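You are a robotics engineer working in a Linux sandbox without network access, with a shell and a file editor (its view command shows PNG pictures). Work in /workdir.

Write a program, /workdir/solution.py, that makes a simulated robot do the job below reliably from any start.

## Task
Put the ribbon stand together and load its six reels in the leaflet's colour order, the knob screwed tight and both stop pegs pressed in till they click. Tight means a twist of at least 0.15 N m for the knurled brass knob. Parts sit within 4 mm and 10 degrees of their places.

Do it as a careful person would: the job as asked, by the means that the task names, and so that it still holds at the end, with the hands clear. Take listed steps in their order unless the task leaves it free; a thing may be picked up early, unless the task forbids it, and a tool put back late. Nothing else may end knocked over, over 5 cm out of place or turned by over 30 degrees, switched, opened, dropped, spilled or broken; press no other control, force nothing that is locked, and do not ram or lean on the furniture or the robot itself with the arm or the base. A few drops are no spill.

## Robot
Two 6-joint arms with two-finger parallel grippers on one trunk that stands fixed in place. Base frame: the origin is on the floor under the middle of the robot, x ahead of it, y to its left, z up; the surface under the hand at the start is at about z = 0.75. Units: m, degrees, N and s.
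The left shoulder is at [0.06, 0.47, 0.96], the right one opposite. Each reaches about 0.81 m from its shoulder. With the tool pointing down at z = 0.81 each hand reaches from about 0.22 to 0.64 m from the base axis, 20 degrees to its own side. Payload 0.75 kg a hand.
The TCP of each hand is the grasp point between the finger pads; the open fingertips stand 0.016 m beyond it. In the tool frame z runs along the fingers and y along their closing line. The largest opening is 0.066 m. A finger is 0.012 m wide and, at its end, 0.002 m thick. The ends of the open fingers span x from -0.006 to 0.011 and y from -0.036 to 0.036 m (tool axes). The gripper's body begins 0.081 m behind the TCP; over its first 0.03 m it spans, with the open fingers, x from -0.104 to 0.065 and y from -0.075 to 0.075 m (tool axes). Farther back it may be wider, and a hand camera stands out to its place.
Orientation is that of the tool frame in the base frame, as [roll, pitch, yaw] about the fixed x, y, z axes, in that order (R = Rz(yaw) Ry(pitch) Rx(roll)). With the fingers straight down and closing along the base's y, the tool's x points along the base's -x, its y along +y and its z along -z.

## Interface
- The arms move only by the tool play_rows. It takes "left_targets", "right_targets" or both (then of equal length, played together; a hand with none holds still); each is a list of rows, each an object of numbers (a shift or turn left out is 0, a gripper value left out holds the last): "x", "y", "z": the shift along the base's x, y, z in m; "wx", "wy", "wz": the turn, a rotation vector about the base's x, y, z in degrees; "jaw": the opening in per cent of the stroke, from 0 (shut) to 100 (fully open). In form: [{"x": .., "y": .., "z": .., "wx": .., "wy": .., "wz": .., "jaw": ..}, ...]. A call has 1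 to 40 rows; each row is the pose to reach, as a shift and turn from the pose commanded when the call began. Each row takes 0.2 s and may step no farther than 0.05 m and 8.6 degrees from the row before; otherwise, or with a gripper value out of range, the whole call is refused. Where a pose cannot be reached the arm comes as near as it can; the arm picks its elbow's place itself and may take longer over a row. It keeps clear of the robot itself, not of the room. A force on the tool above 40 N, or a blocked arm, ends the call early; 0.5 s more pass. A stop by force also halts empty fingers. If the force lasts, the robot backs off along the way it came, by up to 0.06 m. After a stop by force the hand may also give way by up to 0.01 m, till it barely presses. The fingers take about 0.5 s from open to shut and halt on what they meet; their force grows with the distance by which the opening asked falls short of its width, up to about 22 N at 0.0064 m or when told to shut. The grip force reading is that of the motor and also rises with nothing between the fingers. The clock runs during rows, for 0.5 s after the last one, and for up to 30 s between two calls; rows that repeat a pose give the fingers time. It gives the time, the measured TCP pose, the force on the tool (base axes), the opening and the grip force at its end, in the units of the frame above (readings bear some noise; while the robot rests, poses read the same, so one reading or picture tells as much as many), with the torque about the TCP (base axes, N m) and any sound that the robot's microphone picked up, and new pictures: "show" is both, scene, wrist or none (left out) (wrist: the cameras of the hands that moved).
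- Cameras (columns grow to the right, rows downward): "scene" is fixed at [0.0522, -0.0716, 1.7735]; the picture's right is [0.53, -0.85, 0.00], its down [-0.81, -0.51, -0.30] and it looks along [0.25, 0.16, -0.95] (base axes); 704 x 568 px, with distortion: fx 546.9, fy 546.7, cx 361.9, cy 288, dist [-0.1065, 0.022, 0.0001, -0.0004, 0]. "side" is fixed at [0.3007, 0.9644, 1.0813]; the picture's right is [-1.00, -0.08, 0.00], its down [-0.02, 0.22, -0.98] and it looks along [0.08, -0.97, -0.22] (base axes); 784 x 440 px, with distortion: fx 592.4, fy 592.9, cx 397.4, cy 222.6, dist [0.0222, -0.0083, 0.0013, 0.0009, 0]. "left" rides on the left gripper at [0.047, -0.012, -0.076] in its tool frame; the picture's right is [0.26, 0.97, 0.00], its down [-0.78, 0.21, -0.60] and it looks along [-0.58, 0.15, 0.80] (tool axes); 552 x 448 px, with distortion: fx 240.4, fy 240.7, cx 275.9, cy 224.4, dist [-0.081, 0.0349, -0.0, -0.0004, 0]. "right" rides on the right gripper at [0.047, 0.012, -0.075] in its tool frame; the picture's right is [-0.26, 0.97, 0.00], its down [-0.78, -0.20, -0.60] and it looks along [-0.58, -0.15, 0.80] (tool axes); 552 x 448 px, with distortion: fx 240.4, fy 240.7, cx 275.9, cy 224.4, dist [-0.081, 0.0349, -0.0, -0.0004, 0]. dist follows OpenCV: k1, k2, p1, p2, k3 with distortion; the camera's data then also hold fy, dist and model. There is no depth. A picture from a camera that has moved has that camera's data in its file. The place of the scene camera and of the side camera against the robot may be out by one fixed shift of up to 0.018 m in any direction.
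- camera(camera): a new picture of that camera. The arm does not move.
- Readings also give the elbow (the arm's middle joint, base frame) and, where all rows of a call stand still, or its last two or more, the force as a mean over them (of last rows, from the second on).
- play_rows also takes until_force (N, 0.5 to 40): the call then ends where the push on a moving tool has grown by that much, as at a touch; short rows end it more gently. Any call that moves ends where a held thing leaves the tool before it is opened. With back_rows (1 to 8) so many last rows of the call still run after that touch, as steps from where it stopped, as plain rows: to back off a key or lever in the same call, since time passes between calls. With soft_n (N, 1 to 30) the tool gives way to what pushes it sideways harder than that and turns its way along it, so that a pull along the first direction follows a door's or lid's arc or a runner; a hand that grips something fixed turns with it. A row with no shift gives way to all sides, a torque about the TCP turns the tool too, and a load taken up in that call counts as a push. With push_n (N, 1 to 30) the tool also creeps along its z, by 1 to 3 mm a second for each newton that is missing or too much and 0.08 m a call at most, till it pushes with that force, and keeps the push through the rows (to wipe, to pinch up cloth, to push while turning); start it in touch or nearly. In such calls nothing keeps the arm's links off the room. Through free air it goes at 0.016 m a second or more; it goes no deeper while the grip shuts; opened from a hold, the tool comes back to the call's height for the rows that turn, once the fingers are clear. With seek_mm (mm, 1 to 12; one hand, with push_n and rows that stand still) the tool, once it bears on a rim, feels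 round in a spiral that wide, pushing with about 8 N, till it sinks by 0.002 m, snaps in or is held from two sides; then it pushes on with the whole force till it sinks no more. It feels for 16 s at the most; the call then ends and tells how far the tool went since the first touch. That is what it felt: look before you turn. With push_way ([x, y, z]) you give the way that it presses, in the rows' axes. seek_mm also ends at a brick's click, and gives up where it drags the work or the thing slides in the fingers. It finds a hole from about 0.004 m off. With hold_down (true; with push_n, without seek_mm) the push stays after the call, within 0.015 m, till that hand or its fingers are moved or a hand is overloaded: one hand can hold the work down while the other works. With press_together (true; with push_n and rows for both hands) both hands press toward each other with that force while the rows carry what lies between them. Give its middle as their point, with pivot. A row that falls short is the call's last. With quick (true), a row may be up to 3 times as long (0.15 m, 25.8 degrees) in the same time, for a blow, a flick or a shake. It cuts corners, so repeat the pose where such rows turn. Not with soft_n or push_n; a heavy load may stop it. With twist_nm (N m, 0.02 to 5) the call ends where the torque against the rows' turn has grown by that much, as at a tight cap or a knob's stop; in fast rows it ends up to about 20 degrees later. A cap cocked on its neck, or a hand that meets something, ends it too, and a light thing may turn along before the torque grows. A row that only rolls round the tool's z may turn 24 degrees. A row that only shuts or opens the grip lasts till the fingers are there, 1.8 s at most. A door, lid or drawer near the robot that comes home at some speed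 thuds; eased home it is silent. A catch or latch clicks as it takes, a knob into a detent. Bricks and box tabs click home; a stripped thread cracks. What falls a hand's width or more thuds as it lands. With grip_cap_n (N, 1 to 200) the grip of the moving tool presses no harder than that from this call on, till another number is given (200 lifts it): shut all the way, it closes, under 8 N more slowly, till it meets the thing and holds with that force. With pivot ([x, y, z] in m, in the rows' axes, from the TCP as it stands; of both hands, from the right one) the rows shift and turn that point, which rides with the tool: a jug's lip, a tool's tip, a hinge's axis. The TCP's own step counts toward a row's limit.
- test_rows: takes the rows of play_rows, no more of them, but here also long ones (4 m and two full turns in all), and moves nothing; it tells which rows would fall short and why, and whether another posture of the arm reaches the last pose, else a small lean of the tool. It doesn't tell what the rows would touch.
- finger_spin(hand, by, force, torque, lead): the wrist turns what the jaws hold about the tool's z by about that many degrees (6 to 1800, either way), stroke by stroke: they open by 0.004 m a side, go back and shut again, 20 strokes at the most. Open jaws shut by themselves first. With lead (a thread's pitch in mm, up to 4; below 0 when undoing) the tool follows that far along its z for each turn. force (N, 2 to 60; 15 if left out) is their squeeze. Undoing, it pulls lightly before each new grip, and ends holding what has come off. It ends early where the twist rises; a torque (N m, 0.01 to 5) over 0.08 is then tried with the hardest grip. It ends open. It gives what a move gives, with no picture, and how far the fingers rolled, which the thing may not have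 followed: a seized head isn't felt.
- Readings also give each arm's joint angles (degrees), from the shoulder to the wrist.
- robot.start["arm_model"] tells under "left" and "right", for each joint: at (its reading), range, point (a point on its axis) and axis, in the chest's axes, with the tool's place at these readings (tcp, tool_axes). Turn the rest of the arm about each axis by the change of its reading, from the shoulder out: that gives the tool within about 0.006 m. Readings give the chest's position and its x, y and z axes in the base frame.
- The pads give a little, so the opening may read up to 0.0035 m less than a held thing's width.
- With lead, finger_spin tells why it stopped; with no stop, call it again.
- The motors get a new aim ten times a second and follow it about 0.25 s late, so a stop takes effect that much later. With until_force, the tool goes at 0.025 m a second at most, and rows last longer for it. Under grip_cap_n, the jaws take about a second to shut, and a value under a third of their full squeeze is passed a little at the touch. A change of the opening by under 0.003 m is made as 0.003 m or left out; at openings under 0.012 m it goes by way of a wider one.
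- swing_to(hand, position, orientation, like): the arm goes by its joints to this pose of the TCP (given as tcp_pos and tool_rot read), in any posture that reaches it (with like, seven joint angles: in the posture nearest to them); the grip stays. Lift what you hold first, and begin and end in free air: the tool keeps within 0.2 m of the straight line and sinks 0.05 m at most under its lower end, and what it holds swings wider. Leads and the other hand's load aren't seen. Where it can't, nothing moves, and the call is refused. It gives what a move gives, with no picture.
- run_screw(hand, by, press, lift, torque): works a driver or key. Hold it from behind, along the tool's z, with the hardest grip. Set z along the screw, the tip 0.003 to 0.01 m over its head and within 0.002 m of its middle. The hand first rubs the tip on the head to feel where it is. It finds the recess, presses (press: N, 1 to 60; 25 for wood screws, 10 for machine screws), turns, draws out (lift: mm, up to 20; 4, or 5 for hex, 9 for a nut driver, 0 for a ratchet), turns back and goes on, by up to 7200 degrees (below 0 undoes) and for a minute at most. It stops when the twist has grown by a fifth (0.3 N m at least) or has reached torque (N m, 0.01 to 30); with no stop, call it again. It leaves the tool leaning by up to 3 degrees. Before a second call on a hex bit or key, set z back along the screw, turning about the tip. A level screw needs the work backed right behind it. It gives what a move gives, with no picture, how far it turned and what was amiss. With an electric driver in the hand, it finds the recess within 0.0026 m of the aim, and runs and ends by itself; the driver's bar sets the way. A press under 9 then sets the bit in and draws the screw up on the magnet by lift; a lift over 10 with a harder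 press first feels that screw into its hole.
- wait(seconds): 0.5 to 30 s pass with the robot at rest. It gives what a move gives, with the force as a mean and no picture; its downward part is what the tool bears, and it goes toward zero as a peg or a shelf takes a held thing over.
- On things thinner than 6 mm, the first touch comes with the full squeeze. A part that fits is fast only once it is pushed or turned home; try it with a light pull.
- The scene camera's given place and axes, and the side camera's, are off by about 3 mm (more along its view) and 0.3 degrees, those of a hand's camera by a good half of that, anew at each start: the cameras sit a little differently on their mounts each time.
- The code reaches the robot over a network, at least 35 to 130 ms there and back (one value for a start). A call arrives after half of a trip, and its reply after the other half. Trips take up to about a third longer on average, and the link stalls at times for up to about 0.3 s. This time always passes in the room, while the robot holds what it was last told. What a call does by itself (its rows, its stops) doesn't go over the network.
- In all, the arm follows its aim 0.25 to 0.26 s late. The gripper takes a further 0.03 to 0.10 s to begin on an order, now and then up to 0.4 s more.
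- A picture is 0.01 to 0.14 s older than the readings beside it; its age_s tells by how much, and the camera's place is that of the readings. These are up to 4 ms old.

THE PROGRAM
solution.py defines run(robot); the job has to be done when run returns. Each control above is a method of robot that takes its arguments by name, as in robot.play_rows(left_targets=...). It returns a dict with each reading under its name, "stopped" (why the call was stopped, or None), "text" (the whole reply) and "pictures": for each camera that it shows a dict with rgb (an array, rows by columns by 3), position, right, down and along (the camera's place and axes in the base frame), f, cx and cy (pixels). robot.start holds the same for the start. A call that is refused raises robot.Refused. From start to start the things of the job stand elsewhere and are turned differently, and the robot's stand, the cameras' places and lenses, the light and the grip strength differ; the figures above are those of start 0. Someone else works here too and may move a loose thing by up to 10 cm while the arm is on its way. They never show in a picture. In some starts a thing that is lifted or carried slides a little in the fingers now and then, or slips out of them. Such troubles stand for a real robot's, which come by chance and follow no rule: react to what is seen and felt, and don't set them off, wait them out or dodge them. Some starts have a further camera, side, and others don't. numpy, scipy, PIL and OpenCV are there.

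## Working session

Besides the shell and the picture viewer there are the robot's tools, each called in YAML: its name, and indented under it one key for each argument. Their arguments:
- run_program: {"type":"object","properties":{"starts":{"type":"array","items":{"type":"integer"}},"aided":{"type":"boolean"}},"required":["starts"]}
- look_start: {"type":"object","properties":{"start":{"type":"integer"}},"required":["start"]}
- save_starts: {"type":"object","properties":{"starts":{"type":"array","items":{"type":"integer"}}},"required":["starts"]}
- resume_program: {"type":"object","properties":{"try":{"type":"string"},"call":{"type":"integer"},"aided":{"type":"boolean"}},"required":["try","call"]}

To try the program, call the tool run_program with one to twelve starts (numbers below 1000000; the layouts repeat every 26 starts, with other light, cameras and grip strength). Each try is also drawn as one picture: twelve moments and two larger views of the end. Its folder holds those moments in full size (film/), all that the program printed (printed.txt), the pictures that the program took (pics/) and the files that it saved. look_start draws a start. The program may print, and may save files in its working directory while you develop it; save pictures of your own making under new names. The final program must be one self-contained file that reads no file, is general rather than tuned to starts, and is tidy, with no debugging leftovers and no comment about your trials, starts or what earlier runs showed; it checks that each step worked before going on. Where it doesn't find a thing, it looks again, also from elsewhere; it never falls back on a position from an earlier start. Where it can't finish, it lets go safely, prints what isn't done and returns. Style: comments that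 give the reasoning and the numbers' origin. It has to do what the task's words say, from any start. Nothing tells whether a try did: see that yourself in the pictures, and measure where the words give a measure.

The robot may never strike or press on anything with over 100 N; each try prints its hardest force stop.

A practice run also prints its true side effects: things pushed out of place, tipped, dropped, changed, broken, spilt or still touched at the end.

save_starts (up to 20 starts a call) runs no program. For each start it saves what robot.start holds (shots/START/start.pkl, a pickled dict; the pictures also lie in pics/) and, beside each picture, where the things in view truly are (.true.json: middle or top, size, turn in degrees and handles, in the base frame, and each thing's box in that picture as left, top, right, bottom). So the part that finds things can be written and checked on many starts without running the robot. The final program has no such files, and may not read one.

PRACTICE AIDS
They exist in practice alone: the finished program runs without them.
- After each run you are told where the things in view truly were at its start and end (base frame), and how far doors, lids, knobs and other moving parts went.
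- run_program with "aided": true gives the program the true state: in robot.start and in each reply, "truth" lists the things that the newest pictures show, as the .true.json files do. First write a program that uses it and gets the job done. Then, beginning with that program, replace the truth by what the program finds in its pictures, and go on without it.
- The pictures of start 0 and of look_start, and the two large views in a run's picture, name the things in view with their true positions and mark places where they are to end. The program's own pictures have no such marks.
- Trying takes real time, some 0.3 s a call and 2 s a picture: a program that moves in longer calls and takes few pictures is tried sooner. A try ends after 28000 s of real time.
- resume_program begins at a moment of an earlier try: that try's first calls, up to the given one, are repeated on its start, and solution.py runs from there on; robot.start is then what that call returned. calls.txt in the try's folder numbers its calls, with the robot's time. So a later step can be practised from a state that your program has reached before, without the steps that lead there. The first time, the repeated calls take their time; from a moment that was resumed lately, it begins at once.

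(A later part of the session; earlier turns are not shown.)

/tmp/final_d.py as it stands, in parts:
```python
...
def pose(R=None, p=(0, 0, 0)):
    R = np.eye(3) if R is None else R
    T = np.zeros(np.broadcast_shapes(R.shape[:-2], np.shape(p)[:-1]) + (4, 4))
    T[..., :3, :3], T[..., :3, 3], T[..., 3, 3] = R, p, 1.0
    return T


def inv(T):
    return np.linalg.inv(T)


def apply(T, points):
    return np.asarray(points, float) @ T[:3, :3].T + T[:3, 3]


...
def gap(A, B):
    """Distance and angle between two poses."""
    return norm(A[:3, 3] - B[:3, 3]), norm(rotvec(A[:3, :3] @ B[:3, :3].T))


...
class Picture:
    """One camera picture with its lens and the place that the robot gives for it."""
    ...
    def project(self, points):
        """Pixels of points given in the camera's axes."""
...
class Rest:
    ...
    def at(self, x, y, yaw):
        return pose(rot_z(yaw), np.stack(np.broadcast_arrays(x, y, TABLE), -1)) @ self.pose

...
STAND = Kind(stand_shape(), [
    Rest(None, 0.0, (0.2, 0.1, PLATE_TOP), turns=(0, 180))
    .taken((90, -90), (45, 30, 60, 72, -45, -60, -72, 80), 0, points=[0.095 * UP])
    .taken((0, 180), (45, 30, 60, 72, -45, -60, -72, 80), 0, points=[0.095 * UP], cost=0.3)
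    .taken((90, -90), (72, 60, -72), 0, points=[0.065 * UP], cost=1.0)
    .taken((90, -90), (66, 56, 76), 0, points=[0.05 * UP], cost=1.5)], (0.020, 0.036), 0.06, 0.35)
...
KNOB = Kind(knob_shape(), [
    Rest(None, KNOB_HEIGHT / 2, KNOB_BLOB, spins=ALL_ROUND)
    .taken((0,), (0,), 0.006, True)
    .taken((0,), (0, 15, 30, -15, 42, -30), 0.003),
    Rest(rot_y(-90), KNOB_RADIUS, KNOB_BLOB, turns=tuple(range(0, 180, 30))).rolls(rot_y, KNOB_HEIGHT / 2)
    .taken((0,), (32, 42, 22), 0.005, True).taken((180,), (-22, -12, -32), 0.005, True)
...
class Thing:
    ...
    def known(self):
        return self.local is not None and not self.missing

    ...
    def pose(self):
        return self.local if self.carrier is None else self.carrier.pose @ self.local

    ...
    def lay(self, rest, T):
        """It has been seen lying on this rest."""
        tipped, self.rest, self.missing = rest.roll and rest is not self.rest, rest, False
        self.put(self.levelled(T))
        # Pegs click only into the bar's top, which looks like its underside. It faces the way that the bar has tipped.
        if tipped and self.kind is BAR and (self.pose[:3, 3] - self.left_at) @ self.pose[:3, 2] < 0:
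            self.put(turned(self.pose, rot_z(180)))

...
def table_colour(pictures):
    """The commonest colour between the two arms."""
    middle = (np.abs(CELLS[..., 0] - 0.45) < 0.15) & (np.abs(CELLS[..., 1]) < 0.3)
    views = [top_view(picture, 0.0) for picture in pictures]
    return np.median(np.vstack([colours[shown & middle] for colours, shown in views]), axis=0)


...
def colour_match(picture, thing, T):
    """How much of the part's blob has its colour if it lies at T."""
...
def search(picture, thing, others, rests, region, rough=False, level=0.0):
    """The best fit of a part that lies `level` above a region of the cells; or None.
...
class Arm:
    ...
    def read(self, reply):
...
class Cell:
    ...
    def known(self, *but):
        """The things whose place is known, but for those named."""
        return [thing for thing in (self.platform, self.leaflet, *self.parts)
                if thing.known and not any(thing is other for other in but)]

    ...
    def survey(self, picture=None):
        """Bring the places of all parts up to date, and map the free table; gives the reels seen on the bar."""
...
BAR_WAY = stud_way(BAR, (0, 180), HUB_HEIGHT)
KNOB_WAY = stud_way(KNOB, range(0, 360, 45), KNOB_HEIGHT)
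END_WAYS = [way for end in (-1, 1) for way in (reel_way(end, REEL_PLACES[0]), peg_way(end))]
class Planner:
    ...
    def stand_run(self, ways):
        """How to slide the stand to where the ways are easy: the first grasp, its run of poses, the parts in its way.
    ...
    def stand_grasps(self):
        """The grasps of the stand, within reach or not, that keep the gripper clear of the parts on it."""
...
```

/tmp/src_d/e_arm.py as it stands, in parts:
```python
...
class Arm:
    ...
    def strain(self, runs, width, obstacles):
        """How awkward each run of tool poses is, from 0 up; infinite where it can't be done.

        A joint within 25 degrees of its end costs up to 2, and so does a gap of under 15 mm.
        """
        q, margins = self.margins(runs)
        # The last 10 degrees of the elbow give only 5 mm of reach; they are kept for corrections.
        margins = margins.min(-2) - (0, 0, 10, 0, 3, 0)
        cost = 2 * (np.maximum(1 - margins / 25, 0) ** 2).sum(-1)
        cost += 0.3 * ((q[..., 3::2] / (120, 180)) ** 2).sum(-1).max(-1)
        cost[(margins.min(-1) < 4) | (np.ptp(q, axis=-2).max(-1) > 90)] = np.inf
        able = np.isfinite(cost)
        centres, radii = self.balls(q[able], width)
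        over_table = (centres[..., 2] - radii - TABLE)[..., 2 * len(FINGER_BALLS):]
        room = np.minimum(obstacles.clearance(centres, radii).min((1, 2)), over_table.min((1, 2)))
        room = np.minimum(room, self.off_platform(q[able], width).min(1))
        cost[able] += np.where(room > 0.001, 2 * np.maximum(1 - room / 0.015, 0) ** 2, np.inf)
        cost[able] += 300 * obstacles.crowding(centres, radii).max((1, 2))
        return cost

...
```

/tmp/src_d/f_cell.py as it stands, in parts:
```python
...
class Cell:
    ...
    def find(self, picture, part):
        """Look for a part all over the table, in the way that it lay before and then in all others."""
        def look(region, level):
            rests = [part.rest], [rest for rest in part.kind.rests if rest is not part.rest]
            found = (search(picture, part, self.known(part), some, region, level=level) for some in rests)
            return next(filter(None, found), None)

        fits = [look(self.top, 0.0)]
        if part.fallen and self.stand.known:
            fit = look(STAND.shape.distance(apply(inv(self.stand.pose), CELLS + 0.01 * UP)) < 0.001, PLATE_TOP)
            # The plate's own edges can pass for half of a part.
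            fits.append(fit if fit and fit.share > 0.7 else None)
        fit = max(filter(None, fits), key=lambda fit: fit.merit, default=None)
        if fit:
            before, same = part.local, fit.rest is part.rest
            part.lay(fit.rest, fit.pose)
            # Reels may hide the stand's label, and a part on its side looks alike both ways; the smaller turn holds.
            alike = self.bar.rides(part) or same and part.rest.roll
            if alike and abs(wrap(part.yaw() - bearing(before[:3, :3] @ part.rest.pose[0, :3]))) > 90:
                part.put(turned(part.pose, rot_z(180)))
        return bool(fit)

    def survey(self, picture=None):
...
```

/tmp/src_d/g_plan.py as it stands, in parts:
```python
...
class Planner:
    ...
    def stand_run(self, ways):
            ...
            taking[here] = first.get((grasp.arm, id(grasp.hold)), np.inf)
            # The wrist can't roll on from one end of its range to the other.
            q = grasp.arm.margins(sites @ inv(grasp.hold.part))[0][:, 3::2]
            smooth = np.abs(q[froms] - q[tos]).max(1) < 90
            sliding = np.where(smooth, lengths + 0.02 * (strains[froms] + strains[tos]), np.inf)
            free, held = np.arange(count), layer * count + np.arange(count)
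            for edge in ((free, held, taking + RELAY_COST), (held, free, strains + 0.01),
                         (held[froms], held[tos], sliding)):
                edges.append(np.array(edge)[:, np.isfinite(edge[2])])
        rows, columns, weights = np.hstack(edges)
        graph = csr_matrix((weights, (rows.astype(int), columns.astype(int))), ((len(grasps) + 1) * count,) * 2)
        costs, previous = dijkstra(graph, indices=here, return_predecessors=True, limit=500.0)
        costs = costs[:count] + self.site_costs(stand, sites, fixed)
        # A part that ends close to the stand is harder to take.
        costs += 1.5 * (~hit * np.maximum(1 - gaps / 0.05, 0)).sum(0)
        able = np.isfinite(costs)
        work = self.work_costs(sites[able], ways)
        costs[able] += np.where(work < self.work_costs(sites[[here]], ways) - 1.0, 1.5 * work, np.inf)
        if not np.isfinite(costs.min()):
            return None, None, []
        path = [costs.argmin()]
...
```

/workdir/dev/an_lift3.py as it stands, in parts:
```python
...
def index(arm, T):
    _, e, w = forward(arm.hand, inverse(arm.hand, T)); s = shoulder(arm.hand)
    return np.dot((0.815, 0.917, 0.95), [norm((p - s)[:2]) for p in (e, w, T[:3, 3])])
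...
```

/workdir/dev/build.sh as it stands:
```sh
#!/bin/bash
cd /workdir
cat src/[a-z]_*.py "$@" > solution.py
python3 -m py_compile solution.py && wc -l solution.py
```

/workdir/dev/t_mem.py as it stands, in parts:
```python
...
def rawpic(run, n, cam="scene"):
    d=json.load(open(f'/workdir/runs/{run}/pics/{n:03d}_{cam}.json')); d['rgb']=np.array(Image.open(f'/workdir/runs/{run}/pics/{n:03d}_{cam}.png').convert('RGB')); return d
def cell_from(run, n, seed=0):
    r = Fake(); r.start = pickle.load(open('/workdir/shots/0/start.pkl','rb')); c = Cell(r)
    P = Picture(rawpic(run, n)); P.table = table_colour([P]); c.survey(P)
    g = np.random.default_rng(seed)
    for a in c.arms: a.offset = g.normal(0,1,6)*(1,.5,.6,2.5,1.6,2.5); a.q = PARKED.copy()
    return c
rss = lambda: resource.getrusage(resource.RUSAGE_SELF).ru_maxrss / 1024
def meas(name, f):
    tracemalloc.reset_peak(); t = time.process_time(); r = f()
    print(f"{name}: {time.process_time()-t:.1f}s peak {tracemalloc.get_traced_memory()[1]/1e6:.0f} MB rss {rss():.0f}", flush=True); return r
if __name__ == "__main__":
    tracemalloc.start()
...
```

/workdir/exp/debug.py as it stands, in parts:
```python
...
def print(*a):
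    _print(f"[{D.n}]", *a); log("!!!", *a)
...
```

```bash
cd /workdir; sed -n 110,373p src/b_fit.py; cat src/d_find.py
```

```text
        for i, j, k in ((0, 1, 2), (1, 2, 0), (2, 0, 1)) if edges else ():
            for a, b in product((0, 1), repeat=2):
                line = ends.copy()
                line[:, j], line[:, k] = ends[a, j], ends[b, k]
                face_a, face_b = np.eye(3)[j] * (2 * a - 1), np.eye(3)[k] * (2 * b - 1)
                self._add(self._between(*line), np.eye(3)[i], face_a, face_b, face_a + face_b,
                          len(self.solids) - 1, ANY_STEP)
        return self

    def rod(self, axis, start, length, radius, stuff, rims=(0, 1), sides=True, rounded=0.0):
        """Rounded rims lie that much further in, and show as an edge only in outline."""
        start = np.array(start, float)
        direction = np.eye(3)[axis]
        self.solids.append(Solid(start, start + length * direction, stuff, axis, radius, sides, rounded))
        radial, along = self._around(axis, radius)
        for end in rims:
            cap = direction * (2 * end - 1)
            points = start + end * length * direction + radius * radial - rounded * (cap + radial)
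            self._add(points, along, cap, radial, cap + radial, len(self.solids) - 1, ANY_STEP)
        return self

    def ring(self, centre, axis, facing, radius, step):
        """A circle drawn on a face; `step` is the change of colour going outward."""
        radial, along = self._around(axis, radius)
        face = facing * np.eye(3)[axis]
        self._add(np.array(centre, float) + radius * radial, along, face, face, radial, -1, step)

    def line(self, a, b, face, out, step):
        """A straight edge drawn on a face; `step` is the change of colour going toward `out`."""
        self._add(self._between(a, b), unit(b - a), face, face, unit(out), -1, step)

    def patch(self, centre, half_a, half_b, face, step):
        """A rectangle drawn on a face."""
        centre, half_a, half_b = (np.array(v, float) for v in (centre, half_a, half_b))
        for out, along in ((half_a, half_b), (-half_a, half_b), (half_b, half_a), (-half_b, half_a)):
            self.line(centre + out - along, centre + out + along, face, out, step)

    def distance(self, points):
        """How far points lie outside the shape."""
        least = np.inf
        for s in self.solids:
            beyond = list(np.moveaxis(np.abs(points - (s.low + s.high) / 2) - (s.high - s.low) / 2, -1, 0))
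            if s.axis is not None:
                beyond = [beyond.pop(s.axis), np.hypot(*beyond) - s.radius]
            outside = np.sqrt(sum(np.maximum(b, 0) ** 2 for b in beyond))
            least = np.minimum(least, outside + np.minimum(np.max(beyond, axis=0), 0))
        return least

    @cached_property
    def size(self):
        """No point of the shape lies further than this from its origin."""
        return max(norm(np.maximum(np.abs(s.low), np.abs(s.high))) + s.radius for s in self.solids)

    def apparent(self, X):
        """Half the angle that the shape fills at most, seen at pose X."""
        return 180.0 if self.size > norm(X[:3, 3]) else math.degrees(math.asin(self.size / norm(X[:3, 3])))

    @cached_property
    def balls(self):
        """Balls (x, y, z, radius) that roughly fill the shape."""
        balls = []
        for s in self.solids:
            half = np.maximum((s.high - s.low) / 2, s.radius * (np.arange(3) != s.axis))
            radius = max(half.min(), 0.004)
            room = np.maximum(half - radius, 0)
            for offset in product(*(np.linspace(-r, r, int(np.ceil(r / radius / 1.5)) + 1) for r in room)):
                balls.append((*((s.low + s.high) / 2 + offset), radius))
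        return np.array(balls)

    def spans(self, eye, rays):
        """Where each ray (eye + t * ray) enters and leaves each solid; row 0 stands for no solid."""
        rays = np.where(np.abs(rays) < 1e-9, 1e-9, rays)
        enter, leave = [np.full(len(rays), np.inf)], [np.full(len(rays), -np.inf)]
        for s in self.solids:
            t = np.stack([(s.low - eye) / rays, (s.high - eye) / rays])
            if s.axis is None:
                near, far = t.min(0).max(1), t.max(0).min(1)
            else:
                across = [k for k in range(3) if k != s.axis]
                o, d = (eye - s.low)[across], rays[:, across]
                a, b = (d * d).sum(1), d @ o
                root = b * b - a * (o @ o - s.radius ** 2)
                half = np.where(root > 0, np.sqrt(np.abs(root)), -1.0)
                near = np.maximum((-b - half) / a, t.min(0)[:, s.axis])
                far = np.minimum((-b + half) / a, t.max(0)[:, s.axis])
            hit = (far > near) & (far > 0)
            enter.append(np.where(hit, near, np.inf))
            leave.append(np.where(hit, far, -np.inf))
        return np.array(enter), np.array(leave)

    def hides(self, eye, points):
        """Which points lie behind the shape; a graze of under 1 mm is an edge of its own."""
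        rays = points - eye
        length = np.linalg.norm(rays, axis=1)
        enter, leave = self.spans(eye, rays / length[:, None])
        return (np.minimum(leave, length) - enter > 0.001).any(0)

    def edges(self, eye):
        """The edge points that face `eye`: place, direction, outward side, colour step and solid.

        The solid is -1 for all points but those of the outline.
        """
        rows = list(self.fixed)
        for index, s in enumerate(self.solids):
            if not s.sides:
                continue
            direction = np.eye(3)[s.axis]
            toward = (eye - s.low) * (1 - direction)
            cos = s.radius / norm(toward)
            for sign in (-1, 1) if cos < 1 else ():
                out = cos * unit(toward) + sign * math.sqrt(1 - cos * cos) * np.cross(direction, unit(toward))
                points = self._between(s.low, s.high) + s.radius * out
                columns = (points, direction, toward, -toward, out, ANY_STEP)
                rows.append(np.column_stack([np.broadcast_to(c, points.shape) for c in columns]
                                            + [np.full(len(points), index)]))
        rows = np.vstack(rows)
        points, along, face_a, face_b, out, step = np.split(rows[:, :18], 6, axis=1)
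        solid = rows[:, 18].astype(int)
        view = (eye - points) / np.linalg.norm(eye - points, axis=1)[:, None]
        front_a, front_b = (face_a * view).sum(1), (face_b * view).sum(1)
        outline = (front_a > 0) != (front_b > 0)
        rounded = np.array([s.rounded for s in self.solids] + [0.0])[solid]
        keep = np.where(solid < 0, front_a > 0.15, outline | ((front_a > 0) & (rounded == 0)))
        keep &= np.abs((along * view).sum(1)) < 0.97
        keep[keep] = ~self.hides(eye, (points + rounded[:, None] * out)[keep])
        return points[keep], along[keep], out[keep], step[keep], np.where(outline, solid, -1)[keep]


class Group(Shape):
    """Shapes that are fixed to one another, each given with its pose."""

    def __init__(self, bodies):
        super().__init__()
        self.bodies = bodies
        self.solids = [solid for shape, _ in bodies for solid in shape.solids]
        self.size = max(shape.size + norm(T[:3, 3]) for shape, T in bodies)

    def spans(self, eye, rays):
        spans = np.concatenate([np.array(shape.spans(apply(inv(T), eye), rays @ T[:3, :3]))[:, k > 0:]
                                for k, (shape, T) in enumerate(self.bodies)], axis=1)
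        return spans[0], spans[1]

    def edges(self, eye):
        columns, first = [], 0
        for shape, T in self.bodies:
            points, along, out, step, solid = shape.edges(apply(inv(T), eye))
            points, keep = apply(T, points), np.ones(len(points), bool)
            for other, Y in self.bodies:
                if Y is not T:
                    keep[keep] = ~other.hides(apply(inv(Y), eye), apply(inv(Y), points[keep]))
            solid = np.where(solid < 0, -1, solid + first)
            columns.append([c[keep] for c in (points, along @ T[:3, :3].T, out @ T[:3, :3].T, step, solid)])
            first += len(shape.solids)
        return [np.concatenate(column) for column in zip(*columns)]


def visible_edges(picture, shape, X, screens=()):
    """Edge points of `shape` at pose X (camera axes), with their pixels and outward picture normals.

    `screens` are (shape, pose) pairs of other things that may stand in front or behind.
    """
    points, along, out, step, solid = shape.edges(inv(X)[:3, 3])
    seen = apply(X, points)
    pixels = picture.project(seen)
    keep = (seen[:, 2] > 0.02) & picture.shows(pixels)
    for other, Y in screens:
        keep[keep] = ~other.hides(inv(Y)[:3, 3], apply(inv(Y), seen[keep]))
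    points, along, out, step, solid, pixels = (a[keep] for a in (points, along, out, step, solid, pixels))
    past = apply(X, points + 0.001 * out)
    layers = [(shape, X), *screens]
    stuffs = [stuff for other, _ in layers for stuff in ["table"] + [s.stuff for s in other.solids]]
    behind = np.vstack([other.spans(inv(Y)[:3, 3], past @ Y[:3, :3])[0] for other, Y in layers]).argmin(0)
    for own, other in set(zip(solid[solid >= 0], behind[solid >= 0])):
        step[(solid == own) & (behind == other)] = colour_step(shape.solids[own].stuff, stuffs[other])
    tangent = picture.project(apply(X, points + 1e-4 * along)) - pixels
    stretch = np.linalg.norm(tangent, axis=1) + 1e-9
    normal = tangent[:, ::-1] * (1, -1) / stretch[:, None]
    normal *= np.sign(((picture.project(apply(X, points + 1e-4 * out)) - pixels) * normal).sum(1) + 1e-12)[:, None]
    # Points closer than 3 px share their error, so they count for less; so do edges of unknown colours.
    weight = np.minimum(1.0, stretch * 1e4 * shape.spacing / 3.0) * np.where(step.any(1), 1.0, 0.5)
    return points, pixels, normal, step, weight


def edge_profiles(picture, pixels, normal, step, offsets):
    """How strongly the expected colour step shows at each offset along each normal."""
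    spots = pixels[:, None] + offsets[None, :, None] * normal[:, None]
    side = normal[:, None, ::-1] * (1, -1)
    colours = sum(picture.sample(picture.soft, spots + k * side) for k in (-1, 0, 1)) / 3
    slope = np.gradient(colours, offsets, axis=1)
    response = np.where(step.any(1)[:, None], (slope * step[:, None]).sum(2), 0.6 * np.linalg.norm(slope, axis=2))
    return response * picture.shows(spots), colours.mean(2)


def twist(X, delta):
    """X moved by a turn (rad) and a shift (m) given in its own axes."""
    return X @ pose(cv2.Rodrigues(delta[:3])[0], delta[3:])


class Fit:
    """A fitted pose in the camera's axes, the share of the expected edges that were found, and their amount."""

    def __init__(self, X, share=0.0, amount=0.0):
        self.X, self.share, self.amount = X, share, amount


def fit_shape(picture, shape, X, spread, reaches=(8, 5, 3, 2, 2), screens=(), prior=None):
    """Refine pose X (camera axes) so that the shape's edges lie on the picture's.

    `spread` gives how far the pose may stray from `prior` (X if left out): three turns in
    degrees and three shifts in m, in the shape's axes. `reaches` are the search widths in px.
    """
    prior = X if prior is None else prior
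    stiffness = 1.0 / np.concatenate([np.radians(spread[:3]), spread[3:]]) ** 2
    result = Fit(X)
    for reach in reaches:
        points, pixels, normal, step, weight = visible_edges(picture, shape, X, screens)
        if len(points) < 8:
            return Fit(X)
        offsets = np.arange(-reach - 1, reach + 1.01, 0.5)
        response, light = edge_profiles(picture, pixels, normal, step, offsets)
        contrast = response / (light + 20.0)
        peak = np.zeros(response.shape, bool)
        peak[:, 1:-1] = (response[:, 1:-1] >= response[:, :-2]) & (response[:, 1:-1] > response[:, 2:])
        # A step of 1.5 % of the brightness per px stands clear of the grain.
        merit = np.where(peak & (contrast > 0.015), contrast / (np.abs(contrast) + 0.06), 0.0)
        best = (merit * np.exp(-0.5 * (offsets / (0.8 * reach)) ** 2)).argmax(1).clip(1, len(offsets) - 2)
        rows = np.arange(len(best))
        a, b, c = (response[rows, best + k] for k in (-1, 0, 1))
        found = offsets[best] + 0.25 * np.clip((a - c) / np.minimum(a - 2 * b + c, -1e-6), -1, 1)
        trust = weight * merit[rows, best]
        goal = (pixels * normal).sum(1) + found
        probes = [twist(X, d) for d in np.eye(6) * 1e-5]
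        J = np.column_stack([((picture.project(apply(P, points)) - pixels) * normal).sum(1) / 1e-5 for P in probes])
        for scale in (0.6 * reach, 0.4 * reach, 0.25 * reach):
            miss = goal - (picture.project(apply(X, points)) * normal).sum(1)
            w = trust / (1 + (miss / max(scale, 0.6)) ** 2) ** 2 / 0.5 ** 2
            away = inv(prior) @ X
            away = np.concatenate([cv2.Rodrigues(away[:3, :3])[0][:, 0], away[:3, :3].T @ away[:3, 3]])
            H = J.T @ (J * w[:, None]) + np.diag(stiffness)
            X = twist(X, np.linalg.solve(H, J.T @ (w * miss) - stiffness * away))
        amount = float(weight[(trust > 0) & (np.abs(miss) < 1.0)].sum())
        result = Fit(X, amount / weight.sum(), amount)
    return result


def slide_search(picture, shape, X, reach, screens=(), count=1):
    """Poses near X, turned about the camera, whose edges best meet the picture's within `reach` px."""
    points, pixels, normal, step, weight = visible_edges(picture, shape, X, screens)
    if len(points) < 8:
        return [X]
    every = slice(None, None, max(1, len(points) // 150))
    seen, normal, step, weight = apply(X, points[every]), normal[every], step[every], weight[every]
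    axes = frame(seen.mean(0), (1, 0, 0))
    grid = np.arange(-reach, reach + 0.1, 2.0)
    turns = np.stack(np.meshgrid(grid, grid), -1).reshape(-1, 2) / picture.f
    turns = Rotation.from_rotvec(turns @ axes[:, :2].T).as_matrix()
    spots = picture.project(seen @ turns.transpose(0, 2, 1))
    slope = sum(picture.sample(picture.slopes[k], spots) * normal[:, k, None] for k in (0, 1))
    contrast = np.where(step.any(1), np.maximum((slope * step).sum(2), 0), 0.6 * np.linalg.norm(slope, axis=2))
    score = ((contrast / (contrast + 0.03)) @ weight).reshape(len(grid), -1)
    tops = np.flatnonzero(score == ndimage.maximum_filter(score, 5))
    return [pose(turns[k]) @ X for k in tops[np.argsort(-score.ravel()[tops])][:count]]


# ---------------------------------------------------------------------------
# Finding parts: a blob of the right colour and size seen from above, then a fit of its edges.
# ---------------------------------------------------------------------------
GRID = 0.002
CELLS = np.stack(np.meshgrid(np.arange(0.16, 0.80, GRID), np.arange(-0.50, 0.70, GRID), [TABLE], indexing="ij"),
                 -1)[:, :, 0]      # all of the table that a hand can reach

# How far a fit may stray from its guess: turns (degrees) about x, y, z and shifts (m) along them.
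ON_TABLE = vec(1, 1, 10, 0.01, 0.01, 0.002)     # base axes; the arm's own error is the only tilt
ROUGH = vec(6, 6, 10, 0.03, 0.03, 0.03)         # base axes, before the arm's offsets are known
IN_HAND = vec(2, 6, 2, 0.003, 0.001, 0.003)     # tool axes; the pads set all but the turn about y


def cell_of(points):
    index = np.rint((points[..., :2] - CELLS[0, 0, :2]) / GRID).astype(int)
    return tuple(np.moveaxis(np.clip(index, 0, np.array(CELLS.shape[:2]) - 1), -1, 0))


def top_view(picture, height):
    """The picture's colours on the level plane `height` above the table, and where it shows that plane."""
    seen = apply(inv(picture.place), CELLS + height * UP)
    pixels = picture.project(seen)
    # Past 58 degrees off its axis the lens model folds back into the picture.
    shown = picture.shows(pixels) & (np.hypot(seen[..., 0], seen[..., 1]) < 1.6 * seen[..., 2])
    return picture.sample(picture.soft, pixels), shown


def table_colour(pictures):
    """The commonest colour between the two arms."""
    middle = (np.abs(CELLS[..., 0] - 0.45) < 0.15) & (np.abs(CELLS[..., 1]) < 0.3)
    views = [top_view(picture, 0.0) for picture in pictures]
    return np.median(np.vstack([colours[shown & middle] for colours, shown in views]), axis=0)


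def tones(colours, table):
    r, g, b = np.moveaxis(np.log(colours / table + 0.02), -1, 0)
    return np.stack([r - g, b - g, (r + g + b) / 3], -1).astype(np.float32)


def likeness(tone, colour):
    """From 0 to 1. Cameras differ in saturation, so strong colours get more leeway; shadows halve the light."""
    best = 0.0
    for a, b, v in TONES[colour]:
        hue = ((tone[..., 0] - a) ** 2 + (tone[..., 1] - b) ** 2) / (0.07 + 0.27 * math.hypot(a, b)) ** 2
        best = np.maximum(best, np.exp(-0.5 * (hue + (tone[..., 2] - v) ** 2 / 0.45 ** 2)))
    return best.astype(np.float32)


def greyness(tone):
    """From 0 to 1: how like the table the hue is, in light or shadow."""
    return np.exp(-0.5 * (tone[..., 0] ** 2 + tone[..., 1] ** 2) / 0.11 ** 2)


def bare_cells(picture):
    """The cells that are lit, and those of them that have the table's hue."""
    colours, shown = top_view(picture, 0.0)
    tone = tones(cv2.GaussianBlur(colours, (0, 0), 1.0), picture.table)
    lit = shown & (tone[..., 2] > -1.0)
    return lit, lit & (greyness(tone) > 0.3)


def table_top(picture):
    """The job's own table, as wide as its large bare patches reach. The next table bears other people's things."""
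    # Nearer and farther, the platform and the wall are as grey as the table and run on past its end.
    middle = np.abs(CELLS[..., 0] - 0.4) < 0.14
    patches, _ = ndimage.label(ndimage.binary_opening(bare_cells(picture)[1] & middle, iterations=3))
    sizes = np.bincount(patches.ravel())
    across = CELLS[(patches > 0) & (sizes[patches] >= min(sizes[1:].max(), 0.03 / GRID ** 2)), 1]
    return (CELLS[..., 1] >= across.min()) & (CELLS[..., 1] <= across.max())


def rectangle(length, width, yaw, size):
    offsets = np.arange(-size, size + 1) * GRID
    u, v = np.moveaxis(np.stack(np.meshgrid(offsets, offsets, indexing="ij"), -1) @ rot_z(yaw)[:2, :2], -1, 0)
    return np.clip((length / 2 - np.abs(u)) / GRID + 0.5, 0, 1) * np.clip((width / 2 - np.abs(v)) / GRID + 0.5, 0, 1)


def blobs(like, ground, length, width, allowed, count):
    """The best places (x, y, yaw, score) for a rectangle that is `like` inside and has `ground` around it."""
    size = int((math.hypot(length, width) / 2 + 0.012) / GRID)
    yaws = np.arange(0, 180, min(30.0, math.degrees(0.016 / length))) if length > 1.2 * width else [0.0]
    score, best_yaw = np.zeros_like(like), np.zeros_like(like)
    for yaw in yaws:
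        inside = rectangle(length, width, yaw, size)
        around = rectangle(length + 0.02, width + 0.02, yaw, size) - rectangle(length + 0.008, width + 0.008, yaw, size)
        response = cv2.filter2D(like, -1, inside / inside.sum() - around / around.sum())
        response *= 0.3 + 0.7 * cv2.filter2D(ground, -1, around / around.sum())
        best_yaw[response > score] = yaw
        score = np.maximum(score, response)
    least = max(0.1, 0.4 * score[allowed].max(initial=0))
    tops = (score == ndimage.maximum_filter(score, 15)) & allowed & (score > least)
    order = np.argsort(-score[tops])[:count]
    return np.column_stack([CELLS[tops][:, :2], best_yaw[tops], score[tops]])[order]


def covered(picture, things, height=0.0):
    """The cells (at that height) that the things hide in the picture."""
    points = (CELLS[::2, ::2] + height * UP).reshape(-1, 3)
    hidden = np.zeros(len(points), bool)
    for thing in things:
        hidden |= thing.shape.hides(apply(inv(thing.pose), picture.place[:3, 3]), apply(inv(thing.pose), points))
    hidden = hidden.reshape(CELLS[::2, ::2].shape[:2]).astype(np.uint8)
    return cv2.resize(hidden, CELLS.shape[1::-1], interpolation=cv2.INTER_NEAREST) > 0


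def fit_part(picture, shape, guess, spread, reach=0.0, bodies=(), axes=np.eye(3), tries=3):
    """Fit a shape near its guessed pose, which may be `reach` m out. The fit's `pose` is in the base frame.

    `spread` is given in `axes`; `bodies` are the other things, as (shape, pose).
    """
    X = inv(picture.place) @ guess
    share = (guess[:3, :3].T @ axes) ** 2
    spread = np.sqrt(np.concatenate([share @ spread[:3] ** 2, share @ spread[3:] ** 2]))
    screens = [(other, inv(picture.place) @ T) for other, T in bodies]
    screens = [(other, Y) for other, Y in screens
               if angle_between(X[:3, 3], Y[:3, 3]) < shape.apparent(X) + other.apparent(Y) + 3.0]
    pixels = min(40.0, reach * picture.f / norm(X[:3, 3]))
    starts = [X] + (slide_search(picture, shape, X, pixels, screens, tries) if pixels > 3 else [])
    reaches = (8, 6, 4, 3, 2, 2) if norm(X[:3, 3]) < picture.f / 1000 else (4, 3, 2, 2)
    fit = max((fit_shape(picture, shape, start, spread, reaches, screens, X) for start in starts),
              key=lambda fit: fit.amount)
    fit.pose = picture.place @ fit.X
    return fit


def fit_thing(picture, thing, guesses, spread, reach, others, axes=np.eye(3), tries=3, but=()):
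    """The best fit from several guesses.

    What the thing carries goes with each guess; what is `firm` there is fitted with it, `but` for those named.
    """
    firm = [other for other in others if other.rides(thing) and other.firm and other not in but]
    shape = thing.shape
    if firm:
        shape = Group([(part.shape, inv(thing.pose) @ part.pose) for part in (thing, *firm)])
    fits = [fit_part(picture, shape, guess, spread, reach, [
        (other.shape, guess @ inv(thing.pose) @ other.pose if other.rides(thing) else other.pose)
        for other in others if other not in firm], axes, tries) for guess in guesses]
    return max(fits, key=lambda fit: fit.amount)


def colour_match(picture, thing, T):
    """How much of the part's blob has its colour if it lies at T."""
    length, width, height = thing.rest.blob
    spots = np.stack(np.meshgrid(np.linspace(-0.4, 0.4, 9) * length, np.linspace(-0.4, 0.4, 9) * width, [height]), -1)
    pixels = picture.project(apply(inv(picture.place) @ T @ inv(thing.rest.pose), spots[:, :, 0]))
    shown = picture.shows(pixels)
    like = likeness(tones(picture.sample(picture.soft, pixels), picture.table), thing.colour)
    return float(like[shown].mean()) if shown.any() else 0.0


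def shows_hole(picture, middle):
    """Whether a level face has a dark 6 mm hole at this point; None if the picture doesn't show the place."""
    circles = middle + vec(0.0015, 0.006)[:, None, None] * np.array([heading(turn) for turn in ALL_ROUND])
    pixels = picture.project(apply(inv(picture.place), circles))
    inner, outer = np.median(picture.sample(picture.soft, pixels).sum(-1), axis=1)
    return inner < 0.65 * outer if picture.shows(pixels).all() else None


def ribbon_place(picture, bar, reel):
    """How far along a bar at this pose the picture shows a reel's ribbon, good to 0.6 mm from the scene camera."""
    eye = apply(inv(bar), picture.place[:3, 3])
    x, turn = np.meshgrid(reel.local[0, 3] + np.linspace(-0.02, 0.02, 81), bearing(eye[1:]) + np.linspace(-40, 40, 15))
    points = np.stack([x, REEL_RADIUS * np.cos(np.radians(turn)), REEL_RADIUS * np.sin(np.radians(turn))], -1)
    tone = tones(picture.sample(picture.soft, picture.project(apply(inv(picture.place) @ bar, points))), picture.table)
    own = np.median(tone[:, 32:49], axis=1, keepdims=True)
    if max(RIBBONS, key=lambda colour: likeness(own, colour).mean()) != reel.colour:
        return None
    # The satin shines in streaks along the bar, so each streak is held against its own middle.
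    leeway = 0.3 * np.hypot(own[..., 0], own[..., 1]) + 0.02
    like = np.exp(-0.5 * ((tone - own)[..., :2] ** 2).sum(-1) / leeway ** 2).mean(0)
    weights = like * (np.abs(x[0] - x[0, np.convolve(like - 0.5, np.ones(41), "same").argmax()]) < REEL_WIDTH / 2)
    return weights @ x[0] / weights.sum()


def search(picture, thing, others, rests, region, rough=False, level=0.0):
    """The best fit of a part that lies `level` above a region of the cells; or None.

    It must be clear of the others, unless the camera's place is `rough`.
    """
    best, apart = None, [other for other in others if not (rough or other.rides(thing))]
    for rest in rests:
        length, width, height = rest.blob + level * UP
        colours, shown = top_view(picture, height)
        tone = tones(colours, picture.table)
        allowed = shown & region & ~covered(picture, apart, height)
        like = likeness(tone, thing.colour) * shown
        for x, y, yaw, score in blobs(like, greyness(tone), length, width, allowed, 3):
            guesses = shifted(rest.at(x, y, yaw + np.array(rest.turns)), level * UP)
            fit = fit_thing(picture, thing, guesses, ROUGH if rough else ON_TABLE, 0.012, others, tries=2)
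            fit.rest, fit.merit = rest, fit.share * math.sqrt(score)
            if fit.share > thing.kind.share and (best is None or fit.merit > best.merit):
                best = fit
    return best


# The leaflet is an A3 sheet on a desk that slopes at 60 degrees; its origin is the middle of its lower
# edge, 6 mm above the table. Its view from above is drawn to 0.635 of full size, the label toward the reader.
LEAFLET_SLOPE, PANEL, PANEL_SCALE = 59.5, vec(0.0998, 0.045, 0.0), 0.635
PANEL_HEIGHT = 0.006 + PANEL[1] * math.sin(math.radians(LEAFLET_SLOPE))


def leaflet_shape():
    shape = Shape(0.005).box((-0.212, -0.005, -0.2), (0.212, 0.3, 0.0), "card", edges=False)
    shape.patch((0, 0.1485, 0), (0.21, 0, 0), (0, 0.1485, 0), UP, -LIGHTER)
    shape.patch(PANEL, (0.069, 0, 0), (0, 0.033, 0), UP, LIGHTER)
    return shape


LEAFLET = Kind(leaflet_shape())


def read_leaflet(picture):
    """The six colours as drawn from the stand's -x end to its +x end, and the sheet's pose; or None."""
    colours, shown = top_view(picture, PANEL_HEIGHT)
    tone = tones(colours, picture.table)
    maps = np.dstack([cv2.GaussianBlur(likeness(tone, colour) * shown, (0, 0), 1.5) for colour in RIBBONS])
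    places = PANEL_SCALE * np.concatenate([-vec(*REEL_PLACES[::-1]), REEL_PLACES])
    best = (0.0,)
    for yaw in np.arange(-135.0, -44.0, 2.0):
        shifts = np.outer(places / GRID, heading(yaw))
        stack = np.array([np.roll(maps, (-round(dx), -round(dy)), (0, 1)) for dx, dy, _ in shifts])
        score = np.sqrt(stack.max(0)).sum(-1) + np.sqrt(stack.max(-1)).sum(0)
        i, j = np.unravel_index(score.argmax(), score.shape)
        best = max(best, (score[i, j], yaw, i, j, stack[:, i, j]), key=lambda entry: entry[0])
    _, yaw, i, j, match = best
    slots, order = linear_sum_assignment(-match)
    if np.sort(match[slots, order])[1] < 0.15:
        return None
    # The short row gives the yaw to some 8 degrees; the sheet's edges give it better.
    turns = [rot_z(yaw + more) @ rot_x(LEAFLET_SLOPE) for more in range(-12, 13, 3)]
    fits = [fit_part(picture, LEAFLET.shape, pose(R, CELLS[i, j] + PANEL_HEIGHT * UP - R @ PANEL),
                     vec(0.3, 0.3, 2, 0.01, 0.01, 0.002), 0.015, tries=1) for R in turns]
    return [RIBBONS[k] for k in order], max(fits, key=lambda fit: fit.amount).pose
```

```bash
cd /workdir; python3 - <<'EOF'
import cv2, numpy as np
ims=[]
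for n in (43,53,63,71):
    im=cv2.imread(f'runs/076_start354/pics/{n:03d}_left.png'); ims.append(im)
cv2.imwrite('v/a.png', np.vstack([np.hstack(ims[:2]),np.hstack(ims[2:])]))
EOF
```

```text
(no output)
```

View /workdir/v/a.png

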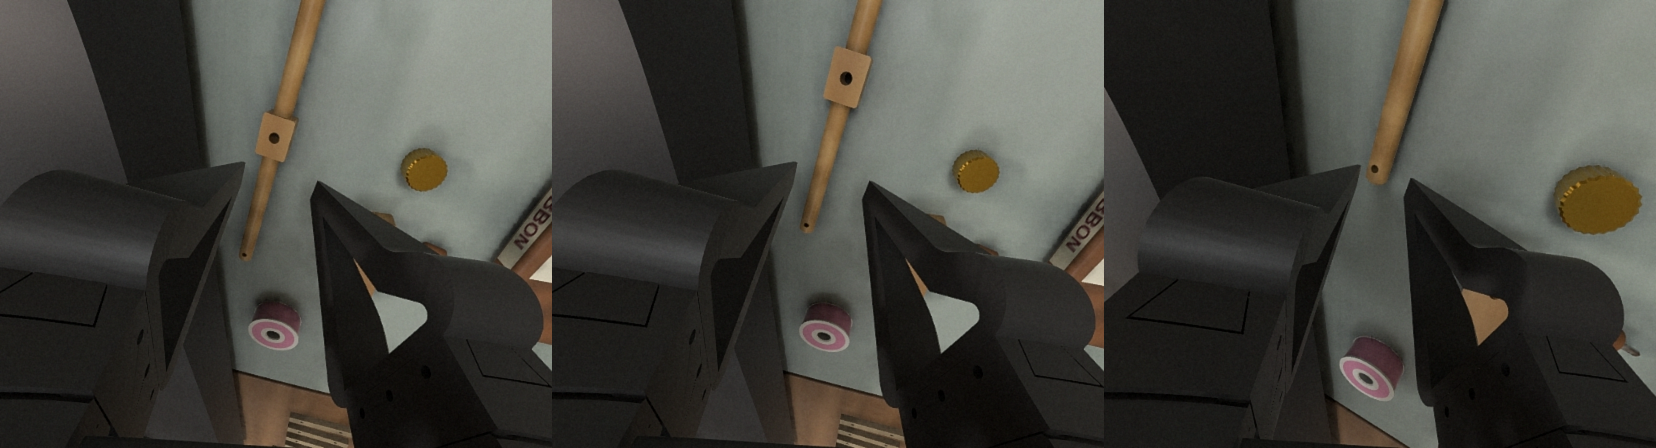

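```bash
cd /workdir/dev; cat > t_k354.py <<'EOF'
exec(open("t_mem.py").read().split('if __name__')[0])
run='076_start354'
c = cell_from(run, 40); k = c.knob
print('rest', KNOB.rests.index(k.rest), k.known, k.pose[:3,3] if k.local is not None else None)
ims=[]
for n in (4,40,49,60,68,76):
    P = Picture(rawpic(run, n)); P.table = table_colour([P])
    out=[]
    for rest in KNOB.rests:
        f = search(P, k, c.known(k), [rest], c.top)
        out.append(f and (round(f.share,2), round(f.merit,2), round(f.amount), np.round(f.pose[:3,3]*1000), round(colour_match(P,k,f.pose),2)))
    print(n, out)
    px = P.project(apply(inv(P.place), k.pose[:3,3])).astype(int)
    ims.append(cv2.resize(P.rgb[px[1]-15:px[1]+15, px[0]-15:px[0]+15, ::-1].astype(np.uint8), None, fx=6, fy=6, interpolation=cv2.INTER_CUBIC))
cv2.imwrite('/workdir/v/a.png', np.hstack(ims))
EOF
python3 t_k354.py
```

```text
rest 1 True [0.417  0.1997 0.7613]
4 [None, (np.float64(0.54), np.float64(0.3), 9, array([416., 200., 761.]), 0.49), (np.float64(0.45), np.float64(0.26), 8, array([416., 202., 759.]), 0.46)]
40 [None, (np.float64(0.52), np.float64(0.3), 9, array([417., 200., 761.]), 0.49), (np.float64(0.46), np.float64(0.26), 8, array([416., 202., 759.]), 0.47)]
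49 [None, (np.float64(0.54), np.float64(0.3), 9, array([416., 199., 761.]), 0.49), None]
60 [(np.float64(0.45), np.float64(0.26), 8, array([417., 202., 759.]), 0.45), (np.float64(0.52), np.float64(0.3), 9, array([417., 200., 761.]), 0.49), (np.float64(0.45), np.float64(0.26), 8, array([416., 202., 759.]), 0.46)]
68 [None, (np.float64(0.53), np.float64(0.3), 9, array([417., 200., 761.]), 0.5), None]
76 [(np.float64(0.45), np.float64(0.25), 8, array([417., 202., 759.]), 0.45), (np.float64(0.55), np.float64(0.31), 9, array([416., 200., 761.]), 0.5), (np.float64(0.45), np.float64(0.25), 8, array([416., 202., 759.]), 0.46)]
```

View /workdir/v/a.png

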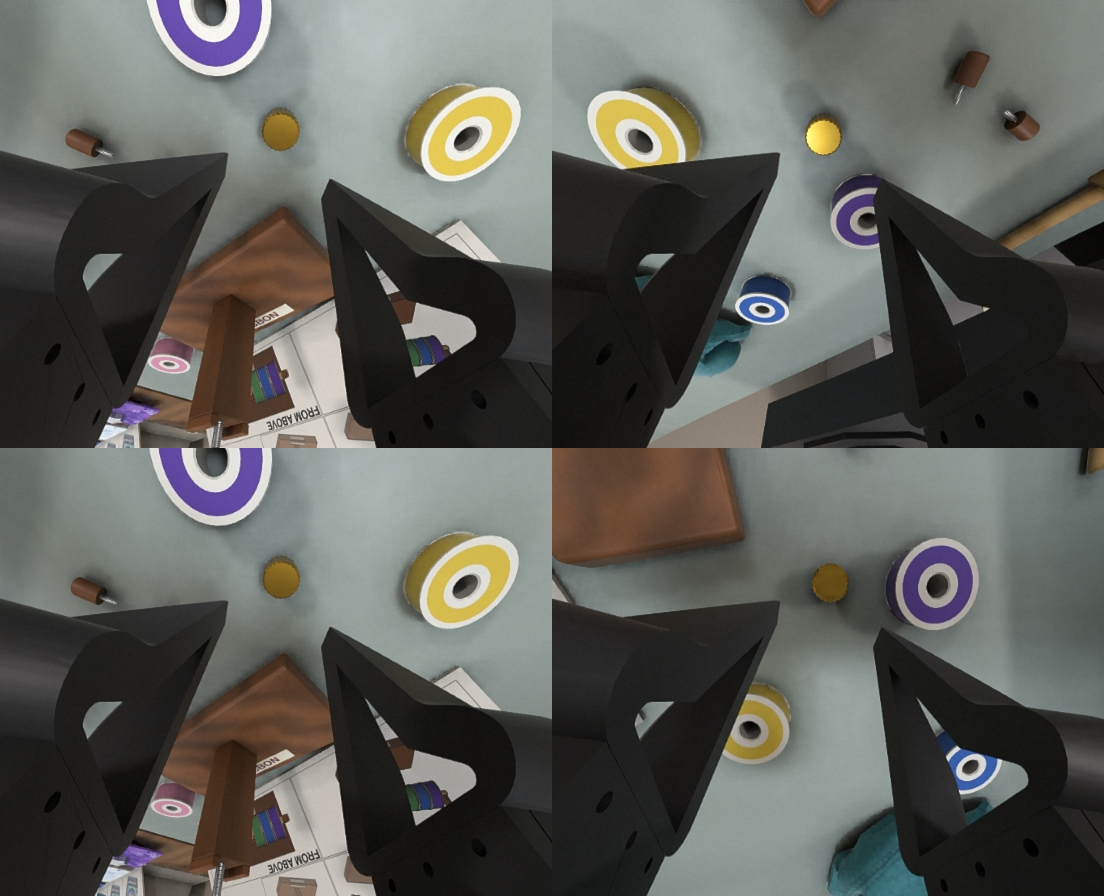

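```bash
cd /workdir; python3 - <<'EOF'
import sys; sys.path.insert(0,'/workdir/dev'); from sub import sub
sub('src/f_cell.py', '''        if fit:
            before, same = part.local, fit.rest is part.rest
            part.lay(fit.rest, fit.pose)
''', '''        if fit:
            before, same = part.local, fit.rest is part.rest
            # A glint can feign another face, but a part that truly tips over moves by 18 mm or more.
            if not same and before is not None and gap(fit.pose, before)[0] < 0.01:
                part.missing = False
                return True
            part.lay(fit.rest, fit.pose)
''')
sub('src/e_arm.py', '''        A joint within 25 degrees of its end costs up to 2, and so does a gap of under 15 mm.
        """
        q, margins = self.margins(runs)
''', '''        A joint within 25 degrees of its end costs up to 2, and so does a gap of under 15 mm.
        """
        # Taken all at once, the planner's many thousands of runs would fill a gigabyte.
        flat = runs.reshape(-1, *runs.shape[-3:])
        if len(flat) > 1000:
            batches = np.array_split(flat, len(flat) // 1000 + 1)
            return np.concatenate([self.strain(batch, width, obstacles) for batch in batches]).reshape(runs.shape[:-3])
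        q, margins = self.margins(runs)
''')
EOF
cd dev; python3 - <<'EOF'
exec(open("t_mem.py").read().split('if __name__')[0])
tracemalloc.start()
for name in ("stand_grid","work_costs","site_costs","gaps","hemming"):
    def mk(name, old):
        def new(self,*a,**k):
            base=tracemalloc.get_traced_memory()[0]; tracemalloc.reset_peak(); r=old(self,*a,**k); pk=tracemalloc.get_traced_memory()[1]
            if pk-base>30e6: print('  ',name, f"base {base/1e6:.0f} peak {pk/1e6:.0f}")
            return r
        return new
    setattr(Planner,name,mk(name,getattr(Planner,name)))
c = meas("survey", lambda: cell_from('076_start357', 40)); p = Planner(c); ways = [BAR_WAY, KNOB_WAY] + END_WAYS
print(len(STAND.shape.balls), len(p.stand_grasps()))
g, run_, inw = meas("stand_run", lambda: p.stand_run(ways)); print(g and len(run_), [t.name for t in inw])
EOF
```

```text
survey: 9.7s peak 140 MB rss 274
47 88
   gaps base 16 peak 67
   gaps base 16 peak 67
   site_costs base 220 peak 267
   work_costs base 216 peak 252
stand_run: 18.1s peak 215 MB rss 406
6 []
```

```bash
cd /workdir; python3 - <<'EOF'
import sys; sys.path.insert(0,'/workdir/dev'); from sub import sub
sub('src/g_plan.py', '''                edges.append(np.array(edge)[:, np.isfinite(edge[2])])
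        rows, columns, weights = np.hstack(edges)
        graph = csr_matrix((weights, (rows.astype(int), columns.astype(int))), ((len(grasps) + 1) * count,) * 2)
        costs, previous = dijkstra(graph, indices=here, return_predecessors=True, limit=500.0)
''', '''                edges.append(np.array(edge, np.float32)[:, np.isfinite(edge[2])])
        edges = np.hstack(edges)
        edges = csr_matrix((edges[2], edges[:2].astype(np.int32)), ((len(grasps) + 1) * count,) * 2)
        costs, previous = dijkstra(edges, indices=here, return_predecessors=True, limit=500.0)
''')
EOF
cd dev; python3 - <<'EOF'
exec(open("t_mem.py").read().split('if __name__')[0])
print('start', rss())
tracemalloc.start()
def mk(name, old):
    def new(*a,**k):
        base=tracemalloc.get_traced_memory()[0]; tracemalloc.reset_peak(); r=old(*a,**k); pk=tracemalloc.get_traced_memory()[1]
        if pk-base>45e6: print('  ',name, f"base {base/1e6:.0f} peak {pk/1e6:.0f}")
        return r
    return new
for name in ("stand_grid","work_costs","site_costs","gaps","hemming"): setattr(Planner,name,mk(name,getattr(Planner,name)))
for name in ("covered","read_leaflet","dijkstra","csr_matrix"): globals()[name]=mk(name,globals()[name])
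c = meas("survey", lambda: cell_from('076_start357', 40)); p = Planner(c); ways = [BAR_WAY, KNOB_WAY] + END_WAYS
g, run_, inw = meas("stand_run", lambda: p.stand_run(ways)); print(g and len(run_), [t.name for t in inw], run_[-1,:3,3])
EOF
```

```text
start 103.9296875
   read_leaflet base 19 peak 140
survey: 8.9s peak 49 MB rss 273
   gaps base 16 peak 67
   gaps base 16 peak 67
   dijkstra base 47 peak 95
   site_costs base 55 peak 102
stand_run: 16.5s peak 50 MB rss 273
6 [] [0.4809 0.131  0.75  ]
```

```bash
cd /workdir/dev; cat > t_k354b.py <<'EOF'
exec(open("t_mem.py").read().split('if __name__')[0])
run='076_start354'
c = cell_from(run, 40); k = c.knob
print('rest', KNOB.rests.index(k.rest), k.known, k.pose[:3,3])
k.lay(KNOB.rests[0], KNOB.rests[0].at(0.418,0.203,0.0))
for n in (49,60,68):
    P = Picture(rawpic(run, n)); P.table = table_colour([P]); c.survey(P)
    print(n, 'rest', KNOB.rests.index(k.rest), k.known, k.pose[:3,3])
EOF
python3 t_k354b.py; cd ..; dev/build.sh; cp solution.py /tmp/final_e.py; cp -r src /tmp/src_e; diff /tmp/final_d.py solution.py; awk 'length>120' solution.py | wc -l
```

```text
rest 1 True [0.417  0.1997 0.7613]
49 rest 0 True [0.418  0.203  0.7585]
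60 rest 0 True [0.4165 0.2021 0.7585]
68 rest 0 True [0.4165 0.2021 0.7585]
2807 solution.py
1198a1199,1203
>         # Taken all at once, the planner's many thousands of runs would fill a gigabyte.
>         flat = runs.reshape(-1, *runs.shape[-3:])
>         if len(flat) > 1000:
>             batches = np.array_split(flat, len(flat) // 1000 + 1)
>             return np.concatenate([self.strain(batch, width, obstacles) for batch in batches]).reshape(runs.shape[:-3])
1608a1614,1617
>             # A glint can feign another face, but a part that truly tips over moves by 18 mm or more.
>             if not same and before is not None and gap(fit.pose, before)[0] < 0.01:
>                 part.missing = False
>                 return True
2027,2030c2036,2039
<                 edges.append(np.array(edge)[:, np.isfinite(edge[2])])
<         rows, columns, weights = np.hstack(edges)
<         graph = csr_matrix((weights, (rows.astype(int), columns.astype(int))), ((len(grasps) + 1) * count,) * 2)
<         costs, previous = dijkstra(graph, indices=here, return_predecessors=True, limit=500.0)
---
>                 edges.append(np.array(edge, np.float32)[:, np.isfinite(edge[2])])
>         edges = np.hstack(edges)
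>         edges = csr_matrix((edges[2], edges[:2].astype(np.int32)), ((len(grasps) + 1) * count,) * 2)
>         costs, previous = dijkstra(edges, indices=here, return_predecessors=True, limit=500.0)
0
```

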